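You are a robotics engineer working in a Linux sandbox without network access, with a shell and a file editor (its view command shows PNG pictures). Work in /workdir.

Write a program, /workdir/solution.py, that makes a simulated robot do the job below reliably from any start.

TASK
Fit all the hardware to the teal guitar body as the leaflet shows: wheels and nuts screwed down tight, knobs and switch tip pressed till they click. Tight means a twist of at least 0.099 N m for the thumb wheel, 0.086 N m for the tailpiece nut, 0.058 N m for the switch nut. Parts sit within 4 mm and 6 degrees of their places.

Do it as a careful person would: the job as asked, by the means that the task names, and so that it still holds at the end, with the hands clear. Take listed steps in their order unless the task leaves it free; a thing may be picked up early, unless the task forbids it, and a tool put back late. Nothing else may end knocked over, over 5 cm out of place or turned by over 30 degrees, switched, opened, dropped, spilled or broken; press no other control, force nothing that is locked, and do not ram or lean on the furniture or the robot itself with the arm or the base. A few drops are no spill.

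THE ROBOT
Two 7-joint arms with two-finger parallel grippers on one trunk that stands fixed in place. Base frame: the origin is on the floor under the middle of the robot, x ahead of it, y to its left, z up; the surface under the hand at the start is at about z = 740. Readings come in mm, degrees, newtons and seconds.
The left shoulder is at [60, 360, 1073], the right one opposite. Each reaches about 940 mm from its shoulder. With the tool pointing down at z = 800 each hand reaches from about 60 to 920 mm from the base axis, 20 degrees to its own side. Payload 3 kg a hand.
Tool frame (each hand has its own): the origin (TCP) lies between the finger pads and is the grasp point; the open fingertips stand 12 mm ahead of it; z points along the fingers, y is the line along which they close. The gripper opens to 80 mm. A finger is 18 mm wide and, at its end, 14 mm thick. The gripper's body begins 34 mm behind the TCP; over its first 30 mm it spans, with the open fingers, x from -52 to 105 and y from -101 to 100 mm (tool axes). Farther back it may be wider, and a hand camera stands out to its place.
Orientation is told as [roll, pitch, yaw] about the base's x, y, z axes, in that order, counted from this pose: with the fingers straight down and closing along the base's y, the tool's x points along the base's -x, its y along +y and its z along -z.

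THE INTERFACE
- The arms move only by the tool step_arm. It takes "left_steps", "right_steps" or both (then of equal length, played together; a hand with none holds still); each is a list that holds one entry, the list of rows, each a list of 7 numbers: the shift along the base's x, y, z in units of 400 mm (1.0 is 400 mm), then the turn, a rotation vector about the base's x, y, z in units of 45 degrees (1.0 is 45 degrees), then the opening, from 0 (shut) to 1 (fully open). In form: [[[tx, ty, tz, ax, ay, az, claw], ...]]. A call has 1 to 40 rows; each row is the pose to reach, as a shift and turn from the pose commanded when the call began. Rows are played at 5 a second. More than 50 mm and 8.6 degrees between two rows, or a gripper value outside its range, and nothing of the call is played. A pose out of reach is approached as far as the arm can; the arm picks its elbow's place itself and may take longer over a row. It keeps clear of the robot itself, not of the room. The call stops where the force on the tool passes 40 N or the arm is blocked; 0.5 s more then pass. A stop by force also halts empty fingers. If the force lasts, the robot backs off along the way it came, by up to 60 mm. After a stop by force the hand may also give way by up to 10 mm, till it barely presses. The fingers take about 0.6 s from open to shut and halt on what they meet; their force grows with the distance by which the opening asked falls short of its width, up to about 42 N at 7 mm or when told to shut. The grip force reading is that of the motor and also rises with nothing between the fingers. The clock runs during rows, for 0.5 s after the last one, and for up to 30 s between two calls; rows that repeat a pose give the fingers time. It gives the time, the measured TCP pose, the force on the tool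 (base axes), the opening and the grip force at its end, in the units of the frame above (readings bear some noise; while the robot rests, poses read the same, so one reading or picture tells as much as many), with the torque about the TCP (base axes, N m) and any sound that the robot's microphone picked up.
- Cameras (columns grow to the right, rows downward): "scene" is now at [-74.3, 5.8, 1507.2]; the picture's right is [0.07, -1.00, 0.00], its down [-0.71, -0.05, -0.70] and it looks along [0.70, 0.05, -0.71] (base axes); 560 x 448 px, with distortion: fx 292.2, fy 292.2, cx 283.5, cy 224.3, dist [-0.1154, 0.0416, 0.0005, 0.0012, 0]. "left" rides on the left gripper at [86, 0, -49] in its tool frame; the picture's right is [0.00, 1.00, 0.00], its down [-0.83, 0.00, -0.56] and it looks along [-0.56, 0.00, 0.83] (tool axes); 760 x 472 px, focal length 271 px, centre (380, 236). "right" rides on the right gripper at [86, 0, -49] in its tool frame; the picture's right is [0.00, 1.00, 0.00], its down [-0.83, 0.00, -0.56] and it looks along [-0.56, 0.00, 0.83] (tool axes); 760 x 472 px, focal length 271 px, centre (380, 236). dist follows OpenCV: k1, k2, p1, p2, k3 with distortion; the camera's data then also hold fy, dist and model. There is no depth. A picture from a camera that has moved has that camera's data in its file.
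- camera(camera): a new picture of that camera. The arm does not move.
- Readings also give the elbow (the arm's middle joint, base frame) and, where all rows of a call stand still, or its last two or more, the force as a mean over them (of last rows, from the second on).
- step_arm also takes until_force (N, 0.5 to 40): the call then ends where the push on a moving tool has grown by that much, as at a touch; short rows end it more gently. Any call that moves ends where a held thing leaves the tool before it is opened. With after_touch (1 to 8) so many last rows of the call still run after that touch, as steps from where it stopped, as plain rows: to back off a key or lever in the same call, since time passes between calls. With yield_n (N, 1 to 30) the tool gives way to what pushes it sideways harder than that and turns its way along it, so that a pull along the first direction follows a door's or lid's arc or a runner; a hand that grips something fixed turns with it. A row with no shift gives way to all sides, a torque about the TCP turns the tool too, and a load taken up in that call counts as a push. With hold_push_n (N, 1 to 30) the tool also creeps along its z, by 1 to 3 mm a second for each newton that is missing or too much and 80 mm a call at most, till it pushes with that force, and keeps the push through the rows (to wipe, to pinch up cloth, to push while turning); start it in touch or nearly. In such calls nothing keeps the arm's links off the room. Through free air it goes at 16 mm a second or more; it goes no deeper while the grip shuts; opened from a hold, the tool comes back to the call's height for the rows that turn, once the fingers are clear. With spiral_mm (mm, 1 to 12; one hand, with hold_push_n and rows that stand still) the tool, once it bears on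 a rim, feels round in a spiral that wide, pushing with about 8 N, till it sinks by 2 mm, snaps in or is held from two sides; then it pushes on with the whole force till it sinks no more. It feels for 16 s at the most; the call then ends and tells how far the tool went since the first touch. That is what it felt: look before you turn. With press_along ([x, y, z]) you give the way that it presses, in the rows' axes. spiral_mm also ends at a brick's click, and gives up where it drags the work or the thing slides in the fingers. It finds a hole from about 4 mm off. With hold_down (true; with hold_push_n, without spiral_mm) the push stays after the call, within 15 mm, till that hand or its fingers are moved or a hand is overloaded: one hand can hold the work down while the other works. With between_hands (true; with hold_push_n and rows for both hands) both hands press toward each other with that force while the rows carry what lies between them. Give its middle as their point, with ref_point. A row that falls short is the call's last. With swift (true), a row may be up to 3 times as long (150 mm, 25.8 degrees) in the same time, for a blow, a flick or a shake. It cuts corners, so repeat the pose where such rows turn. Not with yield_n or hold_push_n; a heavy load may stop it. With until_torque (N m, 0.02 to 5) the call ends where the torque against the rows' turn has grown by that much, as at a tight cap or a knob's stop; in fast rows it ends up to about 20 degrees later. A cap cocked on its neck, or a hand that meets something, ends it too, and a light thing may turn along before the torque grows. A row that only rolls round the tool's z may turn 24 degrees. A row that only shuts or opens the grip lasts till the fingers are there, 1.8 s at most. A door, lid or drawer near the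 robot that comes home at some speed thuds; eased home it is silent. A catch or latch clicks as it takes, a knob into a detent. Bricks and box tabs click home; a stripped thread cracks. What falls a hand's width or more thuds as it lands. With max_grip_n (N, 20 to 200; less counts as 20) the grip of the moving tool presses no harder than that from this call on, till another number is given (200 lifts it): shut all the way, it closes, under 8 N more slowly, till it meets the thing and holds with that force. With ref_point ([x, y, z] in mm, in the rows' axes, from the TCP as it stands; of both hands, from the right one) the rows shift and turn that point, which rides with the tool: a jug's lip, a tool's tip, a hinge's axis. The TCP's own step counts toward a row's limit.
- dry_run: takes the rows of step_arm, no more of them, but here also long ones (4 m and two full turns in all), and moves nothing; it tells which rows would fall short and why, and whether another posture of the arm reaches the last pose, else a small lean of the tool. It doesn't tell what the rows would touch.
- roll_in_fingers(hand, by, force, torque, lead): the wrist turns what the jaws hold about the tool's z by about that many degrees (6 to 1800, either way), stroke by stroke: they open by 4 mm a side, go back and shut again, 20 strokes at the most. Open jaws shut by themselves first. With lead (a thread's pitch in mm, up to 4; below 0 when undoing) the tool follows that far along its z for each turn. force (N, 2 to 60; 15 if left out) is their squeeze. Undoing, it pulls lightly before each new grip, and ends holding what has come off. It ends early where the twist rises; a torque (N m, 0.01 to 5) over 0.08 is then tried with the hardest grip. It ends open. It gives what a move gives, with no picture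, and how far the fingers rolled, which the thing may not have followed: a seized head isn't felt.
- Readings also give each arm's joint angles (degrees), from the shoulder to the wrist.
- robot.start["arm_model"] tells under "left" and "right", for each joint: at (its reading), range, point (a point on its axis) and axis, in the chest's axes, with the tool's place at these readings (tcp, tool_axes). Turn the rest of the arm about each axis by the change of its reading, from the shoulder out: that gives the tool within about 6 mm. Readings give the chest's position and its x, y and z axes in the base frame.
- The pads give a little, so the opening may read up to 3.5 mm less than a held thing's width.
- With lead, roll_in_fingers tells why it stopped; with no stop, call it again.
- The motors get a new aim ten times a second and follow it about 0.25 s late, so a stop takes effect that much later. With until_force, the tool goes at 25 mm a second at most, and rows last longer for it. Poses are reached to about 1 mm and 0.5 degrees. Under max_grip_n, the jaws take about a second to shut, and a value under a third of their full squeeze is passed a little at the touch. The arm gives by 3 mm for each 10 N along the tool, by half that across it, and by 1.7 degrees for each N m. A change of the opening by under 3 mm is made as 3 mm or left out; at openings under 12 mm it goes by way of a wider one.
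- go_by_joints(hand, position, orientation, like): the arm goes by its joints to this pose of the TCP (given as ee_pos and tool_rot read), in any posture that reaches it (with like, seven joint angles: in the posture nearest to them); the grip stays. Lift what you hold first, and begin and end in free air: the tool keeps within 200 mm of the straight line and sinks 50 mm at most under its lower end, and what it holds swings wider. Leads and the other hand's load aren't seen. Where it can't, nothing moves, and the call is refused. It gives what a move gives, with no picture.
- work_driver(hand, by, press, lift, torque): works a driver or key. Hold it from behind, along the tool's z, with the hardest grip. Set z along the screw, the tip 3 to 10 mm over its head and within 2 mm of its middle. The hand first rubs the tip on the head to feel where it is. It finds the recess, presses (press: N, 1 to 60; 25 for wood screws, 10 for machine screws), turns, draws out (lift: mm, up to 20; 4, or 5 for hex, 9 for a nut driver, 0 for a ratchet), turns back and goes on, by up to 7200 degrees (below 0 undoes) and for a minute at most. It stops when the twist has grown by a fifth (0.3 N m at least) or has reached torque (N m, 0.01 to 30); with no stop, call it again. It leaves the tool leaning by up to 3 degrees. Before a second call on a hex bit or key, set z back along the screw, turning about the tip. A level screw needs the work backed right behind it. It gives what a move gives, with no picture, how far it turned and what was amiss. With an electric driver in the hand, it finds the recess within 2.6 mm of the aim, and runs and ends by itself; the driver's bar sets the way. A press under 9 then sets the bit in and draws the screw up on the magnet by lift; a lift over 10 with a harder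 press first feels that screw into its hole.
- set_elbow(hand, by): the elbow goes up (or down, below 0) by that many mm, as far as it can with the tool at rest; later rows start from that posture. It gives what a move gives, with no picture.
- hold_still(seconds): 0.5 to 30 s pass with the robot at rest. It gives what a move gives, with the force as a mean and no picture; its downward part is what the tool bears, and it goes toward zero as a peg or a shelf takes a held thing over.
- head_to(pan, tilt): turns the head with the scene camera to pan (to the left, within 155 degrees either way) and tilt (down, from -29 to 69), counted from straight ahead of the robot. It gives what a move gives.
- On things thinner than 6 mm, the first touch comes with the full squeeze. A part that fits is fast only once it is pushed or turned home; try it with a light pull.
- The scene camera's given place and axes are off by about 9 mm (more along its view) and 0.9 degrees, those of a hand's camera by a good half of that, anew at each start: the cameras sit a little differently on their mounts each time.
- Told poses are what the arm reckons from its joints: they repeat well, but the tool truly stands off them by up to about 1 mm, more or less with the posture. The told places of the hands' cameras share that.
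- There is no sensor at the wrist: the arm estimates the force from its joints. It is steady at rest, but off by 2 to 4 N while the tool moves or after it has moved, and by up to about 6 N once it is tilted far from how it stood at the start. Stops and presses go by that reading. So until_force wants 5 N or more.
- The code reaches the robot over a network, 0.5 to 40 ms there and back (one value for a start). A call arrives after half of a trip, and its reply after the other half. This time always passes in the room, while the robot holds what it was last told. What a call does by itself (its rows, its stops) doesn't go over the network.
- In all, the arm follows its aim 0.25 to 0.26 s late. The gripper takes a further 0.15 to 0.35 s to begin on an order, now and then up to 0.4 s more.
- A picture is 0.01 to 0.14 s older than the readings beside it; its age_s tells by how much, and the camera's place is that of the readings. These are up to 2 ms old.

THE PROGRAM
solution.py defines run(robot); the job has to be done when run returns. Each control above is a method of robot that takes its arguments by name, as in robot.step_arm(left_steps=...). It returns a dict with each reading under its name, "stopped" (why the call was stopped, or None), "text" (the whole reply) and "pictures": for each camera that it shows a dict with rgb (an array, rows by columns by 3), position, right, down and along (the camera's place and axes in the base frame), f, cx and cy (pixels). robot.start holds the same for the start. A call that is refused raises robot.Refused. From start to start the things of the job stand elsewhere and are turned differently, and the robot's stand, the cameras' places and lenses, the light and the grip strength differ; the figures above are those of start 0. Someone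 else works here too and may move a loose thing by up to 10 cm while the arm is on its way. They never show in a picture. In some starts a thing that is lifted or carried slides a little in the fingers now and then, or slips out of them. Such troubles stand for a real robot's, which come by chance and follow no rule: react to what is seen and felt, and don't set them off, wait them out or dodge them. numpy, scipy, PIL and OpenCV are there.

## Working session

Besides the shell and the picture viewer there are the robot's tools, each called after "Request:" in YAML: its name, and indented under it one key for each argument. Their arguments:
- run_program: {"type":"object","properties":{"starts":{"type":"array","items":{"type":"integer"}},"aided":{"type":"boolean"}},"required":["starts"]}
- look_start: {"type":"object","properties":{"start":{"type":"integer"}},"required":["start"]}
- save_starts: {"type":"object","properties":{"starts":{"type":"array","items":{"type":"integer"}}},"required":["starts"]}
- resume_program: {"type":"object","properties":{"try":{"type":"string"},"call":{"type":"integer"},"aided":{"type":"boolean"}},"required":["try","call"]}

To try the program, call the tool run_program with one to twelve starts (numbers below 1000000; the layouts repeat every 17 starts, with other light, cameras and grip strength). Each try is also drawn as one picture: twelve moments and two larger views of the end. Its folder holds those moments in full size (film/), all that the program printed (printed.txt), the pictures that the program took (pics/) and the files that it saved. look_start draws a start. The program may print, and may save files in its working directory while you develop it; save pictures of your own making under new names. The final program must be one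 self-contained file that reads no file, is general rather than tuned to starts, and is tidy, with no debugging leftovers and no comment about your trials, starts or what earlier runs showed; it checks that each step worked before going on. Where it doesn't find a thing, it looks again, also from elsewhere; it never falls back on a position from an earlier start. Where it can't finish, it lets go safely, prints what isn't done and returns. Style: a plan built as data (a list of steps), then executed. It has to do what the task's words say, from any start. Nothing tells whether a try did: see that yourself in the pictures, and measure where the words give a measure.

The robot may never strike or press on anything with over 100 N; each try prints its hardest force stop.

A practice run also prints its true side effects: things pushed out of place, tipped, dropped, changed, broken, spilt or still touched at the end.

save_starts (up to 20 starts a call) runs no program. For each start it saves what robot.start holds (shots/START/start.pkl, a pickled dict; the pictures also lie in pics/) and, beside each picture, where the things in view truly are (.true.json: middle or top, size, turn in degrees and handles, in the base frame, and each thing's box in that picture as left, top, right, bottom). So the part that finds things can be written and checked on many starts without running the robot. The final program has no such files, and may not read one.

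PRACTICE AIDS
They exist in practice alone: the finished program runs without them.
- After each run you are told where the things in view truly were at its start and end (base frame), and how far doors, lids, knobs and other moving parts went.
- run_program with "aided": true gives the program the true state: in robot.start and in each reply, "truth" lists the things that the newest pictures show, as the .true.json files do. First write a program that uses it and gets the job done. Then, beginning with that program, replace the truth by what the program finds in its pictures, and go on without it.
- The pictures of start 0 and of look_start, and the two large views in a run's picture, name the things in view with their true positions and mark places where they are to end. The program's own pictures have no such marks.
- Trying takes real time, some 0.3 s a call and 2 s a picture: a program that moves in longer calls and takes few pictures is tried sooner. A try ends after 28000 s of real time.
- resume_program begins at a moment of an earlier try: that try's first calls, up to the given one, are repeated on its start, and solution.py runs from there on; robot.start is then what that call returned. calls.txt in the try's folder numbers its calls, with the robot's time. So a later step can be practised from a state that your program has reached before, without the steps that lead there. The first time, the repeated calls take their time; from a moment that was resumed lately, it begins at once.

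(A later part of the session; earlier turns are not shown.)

View /workdir/v/a.png

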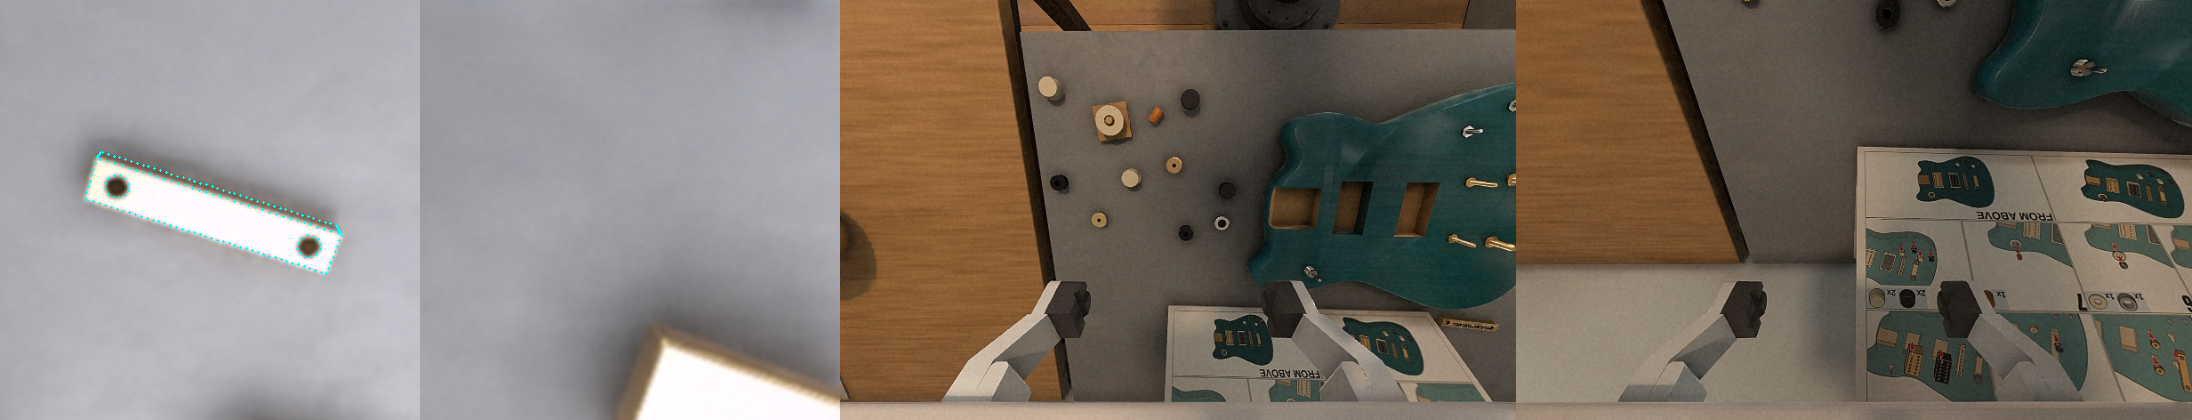

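```bash
cd /workdir && ls && wc -l src/*.py debug.py
```

```text
build.sh
cal1.pkl
cal1.py
cal2.pkl
cal2.py
cal3.pkl
cal3.py
cal4.py
debug.py
ed.py
ex1.py
ex2.py
ex3.py
ex4.py
ex5.py
ex6.py
ex7.py
ex8.py
fitg.py
geo.py
gfit.pkl
lg.sh
lib0.py
lib1.py
main.py
mounts.pkl
off.py
par.sh
pics
runs
sheet.py
shots
solution.py
src
src_019
start0
t1.py
t10.py
t11.py
t12.py
t13.py
t14.py
t15.py
t16.py
t2.py
t20.py
t21.py
t22.py
t3.py
t4.py
t5.py
t6.py
t7.py
t8.py
t9.py
v
vlib.py
   16 src/00_head.py
  187 src/10_geometry.py
  170 src/20_model.py
  109 src/30_view.py
  146 src/40_find.py
  157 src/45_parts.py
   35 src/47_room.py
  144 src/50_arm.py
  217 src/60_bench.py
  420 src/70_job.py
   72 debug.py
 1673 total
```

```bash
cd /workdir && cat src/00_head.py src/10_geometry.py src/20_model.py
```

```text
"""Fits the hardware to the guitar body as the leaflet shows.

Lengths are in mm, angles in degrees, forces in N and twists in N m.
"""
import contextlib
import copy
import functools
import itertools
from dataclasses import dataclass, field, replace

import cv2
import numpy as np
from scipy import ndimage
from scipy.interpolate import CubicSpline
from scipy.spatial.transform import Rotation

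# ---------------------------------------------------------------------------------------------
# Poses and solids
# ---------------------------------------------------------------------------------------------


def pose(at=(0, 0, 0), yaw=0.0, pitch=0.0):
    """The 4 x 4 pose at a point, pitched about y and then turned about z."""
    cy, sy = np.cos(np.radians(yaw)), np.sin(np.radians(yaw))
    cp, sp = np.cos(np.radians(pitch)), np.sin(np.radians(pitch))
    return np.array([[cy * cp, -sy, cy * sp, at[0]], [sy * cp, cy, sy * sp, at[1]],
                     [-sp, 0, cp, at[2]], [0, 0, 0, 1.0]])


def nudge(step):
    """The pose of a shift and a rotation vector."""
    result = pose(step[:3])
    result[:3, :3] = Rotation.from_rotvec(step[3:6], degrees=True).as_matrix()
    return result


def tool_pose(aim):
    """The tool's pose at an aim (x, y, z, yaw, pitch). A positive pitch raises the camera's side."""
    return pose(aim[:3], *aim[3:]) * (-1, 1, -1, 1)


def aim_of(tool):
    return np.r_[tool[:3, 3], heading(tool), np.degrees(np.arctan2(tool[2, 0], -tool[2, 2]))]


def between(aims, stride, swing):
    """The stations after the first aim, at most a stride and a swing apart, along straight legs."""
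    stations = []
    for a, b in zip(aims, aims[1:]):
        count = int(max(np.linalg.norm((b - a)[:3]) / stride, np.linalg.norm((b - a)[3:]) / swing)) + 1
        stations += list(np.linspace(a, b, count + 1)[1:])
    return stations


def carry(frame, points):
    """Points given in a frame, told in its parent."""
    return np.asarray(points, float) @ frame[:3, :3].T + frame[:3, 3]


def within(frame, points):
    """Points given in a frame's parent, told in the frame."""
    return (np.asarray(points, float) - frame[:3, 3]) @ frame[:3, :3]


def heading(frame):
    return np.degrees(np.arctan2(-frame[0, 1], frame[1, 1]))


def wrap(angle, period=360.0):
    return (angle + period / 2) % period - period / 2


def apart(a, b):
    """The level distance between two points."""
    return float(np.hypot(a[0] - b[0], a[1] - b[1]))


def line(a, b, spacing=3.0):
    """Points along a straight edge, and its direction at each."""
    a, b = np.asarray(a, float), np.asarray(b, float)
    length = np.linalg.norm(b - a)
    count = max(2, round(length / spacing))
    share = (np.arange(count)[:, None] + 0.5) / count
    return np.hstack([a + (b - a) * share, np.tile((b - a) / length, (count, 1))])


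def circle(x, y, z, radius):
    turn = np.linspace(0, 2 * np.pi, max(10, round(2.6 * radius)), endpoint=False)
    cos, sin = np.cos(turn), np.sin(turn)
    return np.c_[x + radius * cos, y + radius * sin, z + 0 * cos, -sin, cos, 0 * cos]


def rectangle(x, y, z, length, width, spacing=3.0):
    corners = [(x + a * length / 2, y + b * width / 2, z) for a, b in ((-1, -1), (1, -1), (1, 1), (-1, 1))]
    return np.vstack([line(corners[i - 1], corners[i], spacing) for i in range(4)])


def loop(corners, spacing=2.5):
    """Points evenly spread round a closed polygon, and its direction at each."""
    sides = np.roll(corners, -1, axis=0) - corners
    lengths = np.linalg.norm(sides, axis=1)
    starts = np.cumsum(lengths) - lengths
    stations = np.arange(spacing / 2, lengths.sum(), spacing)
    side = np.searchsorted(starts, stations, side='right') - 1
    ways = sides[side] / lengths[side, None]
    return np.hstack([corners[side] + ways * (stations - starts[side])[:, None], ways])


def moved(frame, edges):
    """Edge points (place and direction) given in a frame, told in its parent."""
    return np.hstack([carry(frame, edges[:, :3]), edges[:, 3:] @ frame[:3, :3].T])


class Solid:
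    """A box (size along x, y and z) or a drum (diameter, height) that stands on its frame.

    From the height `shoulder` up it narrows, by `inset` all round. Marks are edges on its top.
    """

    def __init__(self, size, frame=None, shoulder=0.0, inset=0.0, marks=()):
        self.size, self.shoulder, self.inset, self.marks = size, shoulder, inset, marks
        self.frame = np.eye(4) if frame is None else frame
        self.round, self.height = len(size) == 2, size[-1]
        self.half = np.array([size[0], size[-2], size[-1]]) / 2

    def placed(self, frame):
        result = copy.copy(self)
        result.frame = frame @ self.frame
        return result

    def rim(self, z, inset=0.0):
        x, y = self.half[:2] - inset
        return circle(0, 0, z, x) if self.round else rectangle(0, 0, z, 2 * x, 2 * y)

    def corners(self):
        turn = np.linspace(0, 2 * np.pi, 32, endpoint=False)
        unit = np.c_[np.cos(turn), np.sin(turn)] if self.round else np.array([(1, 1), (1, -1), (-1, 1), (-1, -1)])
        return np.vstack([np.c_[unit * (self.half[:2] - inset), np.full(len(unit), z)]
                          for z, inset in ((0, 0), (self.shoulder, 0), (self.height, self.inset))])

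    def edges(self, eye):
        """The edges seen from the eye: the outline, the creases within it and the marks."""
        eye = within(self.frame, eye)
        sight = (0, 0, self.half[2]) - eye
        sight /= np.linalg.norm(sight)
        corners = self.corners()
        flat = (corners - eye) / ((corners - eye) @ sight)[:, None] @ np.linalg.svd(sight[None])[2][1:].T
        hull = corners[cv2.convexHull(flat.astype(np.float32), returnPoints=False)[:, 0]]
        creases, marks = np.zeros((2, 0, 6))
        for z, inset, seen, extra in ((0, 0, eye[2] < 0, ()), (self.height, self.inset, eye[2] > self.height, self.marks)):
            if seen:
                rim = self.rim(z, inset)
                creases = rim[rim[:, 4] * (eye[0] - rim[:, 0]) > rim[:, 3] * (eye[1] - rim[:, 1])]
                marks = np.vstack([marks, *extra])
        return [moved(self.frame, edges) for edges in (loop(hull), creases, marks)]

    def hides(self, points, eye, margin=-0.3):
        """Which of the points lie behind or within the solid, grown by the margin."""
        start = within(self.frame, points) - [0, 0, self.half[2]]
        way = within(self.frame, eye) - [0, 0, self.half[2]] - start
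        way = np.where(np.abs(way) < 1e-9, 1e-9, way)
        half = self.half + margin
        ends = np.sort([(-half - start) / way, (half - start) / way], axis=0)
        enter, leave = np.maximum(ends[0].max(1), 0), np.minimum(ends[1].min(1), 1)
        hidden = enter < leave
        if self.round:
            nearest = np.clip(-(start * way)[:, :2].sum(1) / (way[:, :2] ** 2).sum(1), enter, leave)
            hidden &= np.linalg.norm((start + nearest[:, None] * way)[:, :2], axis=1) < half[0]
        return hidden

    def distance(self, points):
        """How far the points are from the solid; negative within it."""
        local = np.abs(within(self.frame, points) - [0, 0, self.half[2]])
        if self.round:
            return outside_by(np.c_[np.hypot(local[:, 0], local[:, 1]), local[:, 2]] - self.half[1:])
        return outside_by(local - self.half)

    def surface(self, spacing):
        """Points spread over its faces."""
        axes = [np.linspace(-half, half, int(2 * half / spacing) + 2) for half in self.half]
        points = np.stack(np.meshgrid(*axes), -1).reshape(-1, 3)
        points = points[np.isclose(np.abs(points), self.half).any(1)]
        if self.round:
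            points[:, :2] *= (np.abs(points[:, :2]).max(1) / (np.hypot(*points[:, :2].T) + 1e-9))[:, None]
        return carry(self.frame, points + (0, 0, self.half[2]))


def outside_by(beyond):
    """The signed distances of points that lie by these amounts beyond faces at right angles."""
    return np.linalg.norm(np.maximum(beyond, 0), axis=1) + np.minimum(beyond.max(1), 0)


def span(x, y, z):
    """The box between the given bounds."""
    return Solid((abs(x[1] - x[0]), abs(y[1] - y[0]), abs(z[1] - z[0])), pose((np.mean(x), np.mean(y), min(z))))


def unhidden(edges, eye, solids, margin=-0.3):
    for solid in solids:
        edges = edges[~solid.hides(edges[:, :3], eye, margin)]
    return edges


# ---------------------------------------------------------------------------------------------
# The robot's hand, the body and the hardware
# ---------------------------------------------------------------------------------------------

TABLE, BODY_TOP = 740.0, 782.0
HAND_CAMERA = np.array([[0, -0.8273, -0.5618, 86], [1, 0, 0, 0], [0, -0.5618, 0.8273, -49], [0, 0, 0, 1]])
MOUNT_SPREAD = (3, 3, 3, 0.5, 0.5, 0.5)
EDGE_STRENGTH = 0.4
FINGERTIP, FINGER_WIDTH = 12.2, 18.0
PALM = [span((-23, 23), (-101, 101), (-95, -37)), span((-52, -23), (-18, 18), (-88, -45)),
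        span((23, 85), (-8, 8), (-88, -58)), span((-12, 12), (-12, 12), (-25, 0)).placed(HAND_CAMERA),
        span((-28, 28), (-95, 95), (-160, -95)), Solid((92, 188), pose((0, 0, -292)))]


def finger_solids(gap, tip=10.0):
    return [span((-9, 9), (side * (gap / 2 + inner), side * (gap / 2 + outer)), z) for side in (1, -1)
            for inner, outer, z in ((0, 14, (-6, tip)), (8, 22, (-16, -6)), (0, 26, (-40, -16)))]


@functools.lru_cache(maxsize=None)
def hand_points(gap):
    """Points spread over the hand, in the tool's frame."""
    return np.vstack([solid.surface(6) for solid in finger_solids(gap, FINGERTIP)]
                     + [solid.surface(10) for solid in PALM])


def fingers_below(pitch):
    """How far the fingers reach below the TCP."""
    return FINGERTIP * np.cos(np.radians(pitch)) + FINGER_WIDTH / 2 * abs(np.sin(np.radians(pitch)))


def pad_edges(gap):
    """The edges of the dark finger pads that the hand's camera sees, in the tool's frame."""
    lines = (((8.8, 9.35, 7), (8.8, 9.35, -4)), ((8.8, 2, 9.45), (8.8, 13, 9.45)),
             ((8.8, 1.5, -5.7), (8.8, 7.5, -5.7)), ((-8.8, 1.5, -5.7), (-8.8, 7, -5.7)),
             ((6, 8.1, -6), (-6, 8.1, -6)))
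    return np.vstack([line(*[(x, side * (gap / 2 + y), z) for x, y, z in ends], spacing=1.5)
                      for side in (1, -1) for ends in lines])


# The body's frame lies on its top face, in the middle of the bridge cavity, with x toward the neck.
POSTS, STUDS, SWITCH = ((-55, 37), (-55, -37)), ((-107, 41), (-107, -41)), (125, 86)
INNER_SHAFTS, OUTER_SHAFTS = ((-33, -96), (-111, -88)), ((-76.6, -124.7), (-151, -100))
CONTOUR = np.array([
    (179.5, 28.5), (175.0, 50.0), (180.5, 73.2), (192.8, 87.8), (196.6, 98.7), (187.4, 114.2),
    (161.0, 119.0), (124.8, 118.7), (92.5, 109.8), (63.0, 103.3), (33.2, 108.9), (-6.7, 124.8),
    (-47.0, 139.1), (-87.0, 147.3), (-126.8, 140.4), (-155.5, 124.5), (-175.2, 90.4), (-184.9, 50.2),
    (-187.8, 0.0), (-184.8, -50.1), (-175.4, -90.4), (-156.2, -126.4), (-127.1, -143.2), (-87.0, -149.8),
    (-47.0, -141.2), (-7.2, -126.4), (32.9, -109.8), (63.0, -102.6), (92.6, -109.0), (129.0, -114.3),
    (156.8, -109.7), (170.3, -94.1), (161.5, -73.8), (157.5, -58.0), (165.9, -42.7), (175.5, -27.7)])
RECESSES = np.vstack([rectangle(0, 0, 0, 40, 72), rectangle(82, 0, 0, 40, 72), line((125, -25, 0), (125, 25, 0)),
                      line((125, 27, 0), (170, 27, 0)), line((125, -27, 0), (170, -27, 0))])
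FITTINGS = [Solid(size, pose((*at, 0))) for places, sizes in (
    (POSTS, ((12, 2.5), (5, 26))), (STUDS, ((16, 2.5), (8, 24))), ((SWITCH,), ((12, 11), (3.6, 28))),
    (INNER_SHAFTS + OUTER_SHAFTS, ((12, 2.5), (5.7, 14)))) for at in places for size in sizes]


def smooth_contour():
    run_length = np.r_[0, np.cumsum(np.linalg.norm(np.diff(CONTOUR, axis=0), axis=1))]
    spline, stations = CubicSpline(run_length, np.c_[CONTOUR, np.full(len(CONTOUR), -1.6)]), np.arange(0, run_length[-1], 7)
    return np.hstack([spline(stations), spline(stations, 1)])


OUTLINE = smooth_contour()
OFF_OUTLINE = np.array([[-cv2.pointPolygonTest(OUTLINE[:, :2].astype(np.float32), (x, y), True)
                         for y in range(-300, 301, 4)] for x in range(-300, 301, 4)])

# The leaflet's frame lies on the table under the middle of its lower edge. It leans back by 30 degrees.
LEAFLET_FACE = pose((0, 0, 6), pitch=30)
LEAFLET_EDGES = moved(LEAFLET_FACE, np.vstack(
    [line((0, -202, z), (0, 202, z), 12) for z in (0, 96, 183, 271, 297)]
    + [line((0, y, z), (0, y, 271), 8) for y, z in ((-210, 0), (-101, 96), (0, 8), (101, 96), (210, 0))]))

# The ways a colour may look, as bounds on log ratios to the surroundings. Gold tops may glare white.
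COLOURS = {
    'black': [{'darkest': (-9, -0.45), 'warmth': (-9, 0.15)}],
    'gold': [{'warmth': (0.3, 9), 'redness': (-9, 0.25)}, {'top': (0.25, 9), 'darkest': (-0.45, 9), 'warmth': (-9, 0.05)}],
    'cream': [{'top': (0.12, 9), 'warmth': (-9, 0.27)}],
    'chrome': [{'top': (-0.45, 9), 'warmth': (-9, 0.17)}],
    'orange': [{'redness': (0.38, 9)}]}


@dataclass(frozen=True, eq=False)
class Kind:
    """A kind of part. Its frame lies in the middle of its underside, with y along its length.

    `hold` is the TCP's height over its underside, `stand` the height of the stand that it may
    lie on, and `tilt` the way it is laid out: upright (0), on its side (90) or upside down (180).
    `spots` (x, y, z, radius) are a blind hole or poles, which tell its top from its underside.
    """
    name: str
    solid: Solid
    colour: str
    hold: float = 13.0
    stand: float = 0.0
    tilt: int = 0
    spots: tuple = ()

    def extent(self, tilt):
        """Its size along x, y and z when it is tipped about y."""
        return 2 * self.solid.half[::-1 if tilt == 90 else 1]

    def rest(self, tilt):
        """Its frame when it is tipped about y, in the level frame under its middle."""
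        return pose((0, 0, self.extent(tilt)[2] / 2), pitch=tilt) @ pose((0, 0, -self.solid.height / 2))

    def lying(self, tilt, at=(0, 0, 0), yaw=0.0):
        return Part(self, pose(at, yaw) @ self.rest(tilt), tilt)


def pierced(size, radius, places=((0, 0),), **shape):
    return Solid(size, marks=[circle(x, y, size[-1], radius) for x, y in places], **shape)


POLES = list(itertools.product((-9, 9), np.linspace(-25, 25, 6)))
POLE_SPOTS = tuple((x, y, 30, 2.4) for x, y in POLES)
KNOB = Solid((24.5, 16), shoulder=7, inset=1.1)
TAILPIECE = Kind('tailpiece', pierced((17.8, 103.7, 11.8), 4.75, ((0, -41), (0, 41))), 'gold')
BRIDGE = Kind('bridge', pierced((14, 91.7, 9.5), 3.2, ((0, -37), (0, 37))), 'gold')
BLACK_PICKUP = Kind('black pickup', pierced((37.3, 69.3, 30), 2.4, POLES, shoulder=29, inset=0.8), 'black', 31,
                    spots=POLE_SPOTS)
GOLD_PICKUP = Kind('gold pickup', Solid((37.3, 69.3, 30), shoulder=29, inset=0.8), 'gold', 31, spots=POLE_SPOTS)
PICKUP_RING = Kind('pickup ring', Solid((49.3, 89.3, 8), marks=[rectangle(0, 0, 8, 40, 72)]), 'cream', 14.5)
WHEEL = Kind('thumb wheel', pierced((21.6, 8), 2.8), 'gold')
TAILPIECE_NUT = Kind('tailpiece nut', pierced((21.6, 10.7), 4.3), 'black')
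SWITCH_RING = Kind('switch ring', pierced((36, 2), 6.55), 'cream', 8, stand=18)
SWITCH_NUT = Kind('switch nut', pierced((20, 8), 6.2), 'chrome')
SWITCH_TIP = Kind('switch tip', Solid((12, 18), shoulder=14.5, inset=2), 'orange', tilt=90, spots=((0, 0, 0, 2.1),))
CREAM_KNOB = Kind('cream knob', KNOB, 'cream', 16, spots=((0, 0, 0, 3.1),))
BLACK_KNOB = Kind('black knob', KNOB, 'black', 16, spots=((0, 0, 0, 3.1),))
KINDS = (TAILPIECE, BRIDGE, BLACK_PICKUP, GOLD_PICKUP, PICKUP_RING, WHEEL, TAILPIECE_NUT, SWITCH_RING,
         SWITCH_NUT, SWITCH_TIP, CREAM_KNOB, BLACK_KNOB)


@dataclass(frozen=True, eq=False)
class Step:
    """Puts a part at its place on the body, and screws or presses it home if that is asked.

    The heights are of the part's underside over the body's top: where it meets what it goes
    over or into (`entry`), where it comes to rest by itself (`start`) and where it is home (`seat`).
    """
    kind: Kind
    place: tuple
    entry: float
    start: float
    seat: float
    finish: str = 'rest'
    lead: float = 0.0
    tight: float = 0.0

    def frame(self, height, yaw=0.0):
        return pose((*self.place, height), yaw)


PLAN = [
    Step(TAILPIECE, (-107, 0), 24, 3, 3),
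    *(Step(WHEEL, post, 26, 7.4, 2.5, 'screw', lead=0.8, tight=0.099) for post in POSTS),
    Step(BRIDGE, (-55, 0), 26, 10.5, 10.5),
    *(Step(TAILPIECE_NUT, stud, 24, 22.2, 14.7, 'screw', lead=1.25, tight=0.086) for stud in STUDS),
    Step(BLACK_PICKUP, (0, 0), 0, -16, -16),
    Step(GOLD_PICKUP, (82, 0), 0, -16, -16),
    Step(PICKUP_RING, (0, 0), 14, 0, 0),
    Step(PICKUP_RING, (82, 0), 14, 0, 0),
    Step(SWITCH_RING, SWITCH, 11, 0, 0),
    Step(SWITCH_NUT, SWITCH, 11, 8, 2, 'screw', lead=1.0, tight=0.058),
    Step(SWITCH_TIP, SWITCH, 28, 22, 16.5, 'press'),
    *(Step(CREAM_KNOB, shaft, 15, 4.5, 3, 'press') for shaft in INNER_SHAFTS),
    *(Step(BLACK_KNOB, shaft, 15, 4.5, 3, 'press') for shaft in OUTER_SHAFTS)]
```

```bash
cd /workdir && cat src/30_view.py src/40_find.py
```

```text
# ---------------------------------------------------------------------------------------------
# Pictures, and fitting edges to them
# ---------------------------------------------------------------------------------------------


class View:
    """A picture with its camera's pose. A hand's picture also knows the tool's pose and opening."""

    def __init__(self, picture, tcp=None, gap=0.0, mount=np.zeros(6)):
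        self.picture, self.gap = picture, gap
        self.camera = pose(picture['position'])
        self.camera[:3, :3] = np.transpose([picture['right'], picture['down'], picture['along']])
        self.blinds = []
        if tcp is not None:
            self.tool = self.camera @ np.linalg.inv(HAND_CAMERA)
            self.tool[:3, 3] = tcp
            self.blinds = [solid.placed(self.tool) for solid in finger_solids(gap)]
            self.remount(mount)
        self.tones = np.log(np.asarray(picture['rgb'], np.float32) + 12)

    def remount(self, mount):
        self.camera = self.tool @ HAND_CAMERA @ nudge(mount)

    def structure(self):
        """The picture's structure tensor, which tells the strength and the direction of its edges."""
        bright = cv2.GaussianBlur(np.exp(self.tones / 2), (0, 0), 0.7)
        du, dv = (cv2.Sobel(bright, -1, *order, scale=1 / 8) for order in ((1, 0), (0, 1)))
        return cv2.GaussianBlur(np.dstack([(du * du).sum(2), (du * dv).sum(2), (dv * dv).sum(2)]), (0, 0), 0.8)

    @property
    def eye(self):
        return self.camera[:3, 3]

    def project(self, points):
        local = within(self.camera, points)
        flat = local[..., :2] / np.maximum(local[..., 2:], 1e-3)
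        if 'dist' in self.picture:
            square = (flat ** 2).sum(-1, keepdims=True)
            flat = flat * (1 + self.picture['dist'][0] * square + self.picture['dist'][1] * square ** 2)
        focal = self.picture['f'], self.picture.get('fy', self.picture['f'])
        return np.clip(flat * focal + (self.picture['cx'] - 0.5, self.picture['cy'] - 0.5), -1e4, 1e4)

    def frames(self, points):
        """Which of the points lie within the picture."""
        pixels = self.project(points)
        return ((pixels > 4) & (pixels < np.array(self.tones.shape[1::-1]) - 5)).all(-1)

    def shows(self, points):
        """Which of the points lie within the picture, clear of the fingers and what they hold."""
        seen = self.frames(points)
        for solid in self.blinds:
            seen &= ~solid.hides(points, self.eye, 1.5)
        return seen

    def sample(self, pixels, image=None):
        """The log colours (or the values of another image) at an array of rows of pixels."""
        return cv2.remap(self.tones if image is None else image, pixels.astype(np.float32), None,
                         cv2.INTER_LINEAR, borderMode=cv2.BORDER_REPLICATE)

    def across(self, edges):
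        """The pixels of edge points, and the unit normals of the edges there."""
        pixels = self.project(edges[:, :3])
        along = self.project(edges[:, :3] + 0.05 * edges[:, 3:]) - pixels
        return pixels, along[:, ::-1] * (-1, 1) / (np.linalg.norm(along, axis=1, keepdims=True) + 1e-12)

    def find_edges(self, pixels, normals, reach):
        """For each pixel, the offset along its normal to the likeliest edge, and that edge's strength."""
        offsets = np.arange(-reach - 2, reach + 2.01, 0.25)
        probes = pixels[:, None] + offsets[:, None] * normals[:, None]
        along = normals[:, None, ::-1] * (-1, 1)
        profile = np.sqrt(np.exp(np.mean([self.sample(probes + k * along) for k in (-1, 0, 1)], axis=0)))
        slope = np.linalg.norm(ndimage.gaussian_filter1d(profile, 2.5, axis=1, order=1), axis=2) * 4
        before, middle, after, offsets = slope[:, :-2], slope[:, 1:-1], slope[:, 2:], offsets[1:-1]
        peaks = (middle > before) & (middle >= after) & (np.abs(offsets) <= reach)
        best = np.arange(len(pixels)), (peaks * np.sqrt(middle) * np.exp(-0.5 * (offsets / reach) ** 2)).argmax(1)
        shift = 0.5 * (before - after)[best] / ((before - 2 * middle + after)[best] - 1e-9)
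        return offsets[best[1]] + 0.25 * np.clip(shift, -1, 1), middle[best] * peaks[best]

    def support(self, edges, slack=1.3):
        """For each edge point, how clearly the picture shows an edge there, from 0 to 1."""
        if not len(edges):
            return np.zeros(0)
        offset, strength = self.find_edges(*self.across(edges), 2.0)
        return np.clip(strength / EDGE_STRENGTH - 0.25, 0, 1) * np.exp(-0.5 * (offset / slack) ** 2)


def fit_edges(sightings, spread, reaches):
    """Finds the parameters, near zero and of the given spread, that lay edges best on pictures.

    sightings(x) lists (view, edges, place); place(x) sets the view's camera and gives the edges' frame.
    """
    x, weights = np.zeros(len(spread)), 1 / np.square(spread)
    for reach in reaches:
        normal_matrix, pull = np.diag(weights), -weights * x
        for view, edges, place in sightings(x):
            if len(edges) < 3:
                continue
            shifted = [view.project(carry(place(x + step), edges[:, :3])) for step in 0.01 * np.eye(len(x))]
            pixels, normals = view.across(moved(place(x), edges))
            slopes = ((np.array(shifted) - pixels) * normals).sum(2).T / 0.01
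            offset, strength = view.find_edges(pixels, normals, reach)
            trust = np.clip(strength / EDGE_STRENGTH - 0.25, 0, 1.5) / (1 + (offset / (0.25 * reach + 0.15)) ** 2)
            normal_matrix += slopes.T @ (slopes * trust[:, None])
            pull += slopes.T @ (trust * offset)
        x = x + np.linalg.solve(normal_matrix, pull)
    return x


# ---------------------------------------------------------------------------------------------
# Finding things
# ---------------------------------------------------------------------------------------------


def level_grid(centre, half, cell, z):
    x, y = (np.arange(c - h, c + h + cell / 2, cell) for c, h in zip(centre, np.broadcast_to(half, 2)))
    return np.stack(np.meshgrid(x, y, [z], indexing='ij'), -1)[:, :, 0]


def edge_responses(view, grid):
    """For each of eight directions, how clearly an edge runs that way at each point of a level grid."""
    pixels = view.project(grid).astype(np.float32)
    uu, uv, vv = np.moveaxis(view.sample(pixels, view.structure), 2, 0)
    per_x, per_y = np.gradient(pixels, axis=(0, 1))
    seen, responses = view.frames(grid), []
    for turn in np.arange(8, dtype=np.float32) * np.pi / 8:
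        u, v = np.moveaxis(per_x * np.cos(turn) + per_y * np.sin(turn), 2, 0)
        along = np.abs(uu * u * u + 2 * uv * u * v + vv * v * v) / (u * u + v * v + 1e-9)
        response = (np.sqrt(np.abs(uu + vv - along)) - 1.3 * np.sqrt(along)) / EDGE_STRENGTH
        responses.append(np.where(seen, np.clip(response, 0, 1), 0.2).astype(np.float32))
    return responses


def match_level(view, edges, centre, half, z, yaws, cell):
    """Slides level edges over the plane at z. Gives the grid, and per cell the best score and its yaw."""
    border = int(np.linalg.norm(edges[:, :2], axis=1).max() / cell) + 2
    grid = level_grid(centre, np.asarray(half) + border * cell, cell, z)
    responses = {height: edge_responses(view, grid + (0, 0, height)) for height in set(edges[:, 2])}
    grid = grid[border:-border, border:-border]
    best, best_yaw = np.zeros((2, *grid.shape[:2]), np.float32)
    for yaw in yaws:
        turned, score = moved(pose(yaw=yaw), edges), np.zeros_like(best)
        ways = np.round(np.arctan2(turned[:, 4], turned[:, 3]) * 8 / np.pi).astype(int) % 8
        for (i, j), height, way in zip(np.round(turned[:, :2] / cell).astype(int) + border, edges[:, 2], ways):
            score += responses[height][way][i:i + score.shape[0], j:j + score.shape[1]]
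        best_yaw[score > best] = yaw
        best = np.maximum(best, score)
    return grid, best / len(edges), best_yaw


def shifted(frame, x):
    """The frame moved by x, y and z, and turned about its own upright by the yaw."""
    result = pose(yaw=x[3]) @ frame
    result[:3, 3] = frame[:3, 3] + x[:3]
    return result


def spot_teal(view):
    """Roughly where the body lies: the middle of the largest teal patch on the plane of its top."""
    grid = level_grid((600, 0), (450, 700), 5, BODY_TOP)
    tones = view.sample(view.project(grid))
    teal = (tones[..., 1:].min(2) - tones[..., 0] > 0.25) & view.frames(grid)
    labels, count = ndimage.label(ndimage.binary_opening(teal, iterations=2))
    areas = np.bincount(labels.ravel())[1:] * 25
    return grid[labels == areas.argmax() + 1].mean(0) if count and areas.max() > 25000 else None


class Body:
    """The guitar body. `parts` are the solids of the parts that are fitted, `doubtful` of one that may be."""

    def __init__(self, frame):
        self.frame, self.parts, self.doubtful = frame, {}, []

    @property
    def solids(self):
        """What stands on its top."""
        return [solid.placed(self.frame) for solid in (*FITTINGS, *self.parts.values())]

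    def off_outline(self, points):
        """How far the points lie outside its outline, seen from above."""
        cells = (within(self.frame, points)[:, :2] + 300) / 4
        return ndimage.map_coordinates(OFF_OUTLINE, cells.T, order=1, mode='nearest')

    def edges(self, view, frame):
        """The edges of the body and of the round parts on it that the view would show, were it at that frame."""
        eye = within(frame, view.eye)
        far = OUTLINE[:, 4] * (eye[0] - OUTLINE[:, 0]) + 10 < OUTLINE[:, 3] * (eye[1] - OUTLINE[:, 1])
        own = np.vstack([RECESSES, OUTLINE[far]] + [solid.edges(eye)[0] for solid in FITTINGS])
        parts = [*self.parts.values(), *self.doubtful]
        edges = np.vstack([unhidden(own, eye, parts, 1.5)]
                          + [solid.edges(eye)[0][::2] for solid in self.parts.values() if solid.round])
        edges = edges[view.shows(carry(frame, edges[:, :3]))]
        return unhidden(edges, eye, FITTINGS + parts)

    def track(self, view, guess):
        """The frame near the guess that fits the view, and the share of its edges found there."""
        fits = []
        for offset in ((0, 0), (4, 0), (-4, 0), (0, 4), (0, -4)):
            start = guess @ pose((*offset, 0))
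            place = functools.partial(shifted, start)
            frame = place(fit_edges(lambda x: [(view, self.edges(view, place(x)), place)],
                                    (5, 5, 0.3, 3), (8, 6, 4, 3, 2, 1.5)))
            support = view.support(moved(frame, self.edges(view, frame)))
            fits.append((frame, support.sum() / max(len(support), 60)))
            if fits[-1][1] > 0.7:
                break
        return max(fits, key=lambda fit: fit[1])

    def search(self, view, centre, half, yaws):
        """The best frame in a square of the plane and among the yaws, and the share of its edges found."""
        grid, score, yaw = match_level(view, np.vstack([RECESSES[::2], OUTLINE]), centre, half, BODY_TOP, yaws, 2.0)
        best = np.unravel_index(score.argmax(), score.shape)
        return self.track(view, pose(grid[best], yaw[best]))


def pad_sightings(views, mount):
    for view in views:
        def on_tool(x, view=view):
            view.remount(mount + x[:6])
            return view.tool
        yield view, pad_edges(view.gap), on_tool


def mount_from_pads(views):
    """How a camera sits on its mount, from where it sees the dark pads beside the white fingers."""
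    shifts = np.array(list(itertools.product(range(-14, 15), range(-14, 15), range(-26, 27, 2))), float)
    pairs = [((8.8, 11.8, z), (8.8, 6.5, z), 0.7) for z in (7, 2, -3)]
    pairs += [((x, 11, -8), (x, 5, -6), 0.7) for x in (4, -4)]
    pairs += [((8.8, y, 12), (8.8, y, 7.5), 0.3) for y in (4, 7)]
    score = 0
    for view, side, (light, dark, cap) in itertools.product(views, (1, -1), pairs):
        local = within(HAND_CAMERA, (np.array([light, dark]) + (0, view.gap / 2, 0)) * (1, side, 1))
        local = local[:, None] - shifts
        pixels = local[..., :2] / local[..., 2:] * view.picture['f'] + (view.picture['cx'], view.picture['cy'])
        step = -np.diff(view.sample(pixels - 0.5).mean(2), axis=0)[0]
        score = score + np.minimum(step if cap > 0.5 else np.abs(step), cap)
    mount = np.r_[shifts[np.argmax(score)], 0, 0, 0]
    return mount + fit_edges(lambda x: pad_sightings(views, mount), MOUNT_SPREAD, (5, 4, 3, 2, 2))


def calibrate(views, body, mount):
    """Refines a camera's mount on the pads and the body. Gives it, and the share of edges found."""
    def sightings(x):
        yield from pad_sightings(views, mount)
        for view in views:
            def on_body(x, view=view):
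                view.remount(mount + x[:6])
                return shifted(body.frame, x[6:])
            yield view, body.edges(view, on_body(x))[::2], on_body
    x = fit_edges(sightings, MOUNT_SPREAD + (4, 4, 0.6, 2), (12, 10, 8, 6, 5, 4, 3, 2, 1.5, 1.5))
    share = min(view.support(moved(place(x), edges)).mean() for view, edges, place in sightings(x))
    body.frame = shifted(body.frame, x[6:])
    return mount + x[:6], share
```

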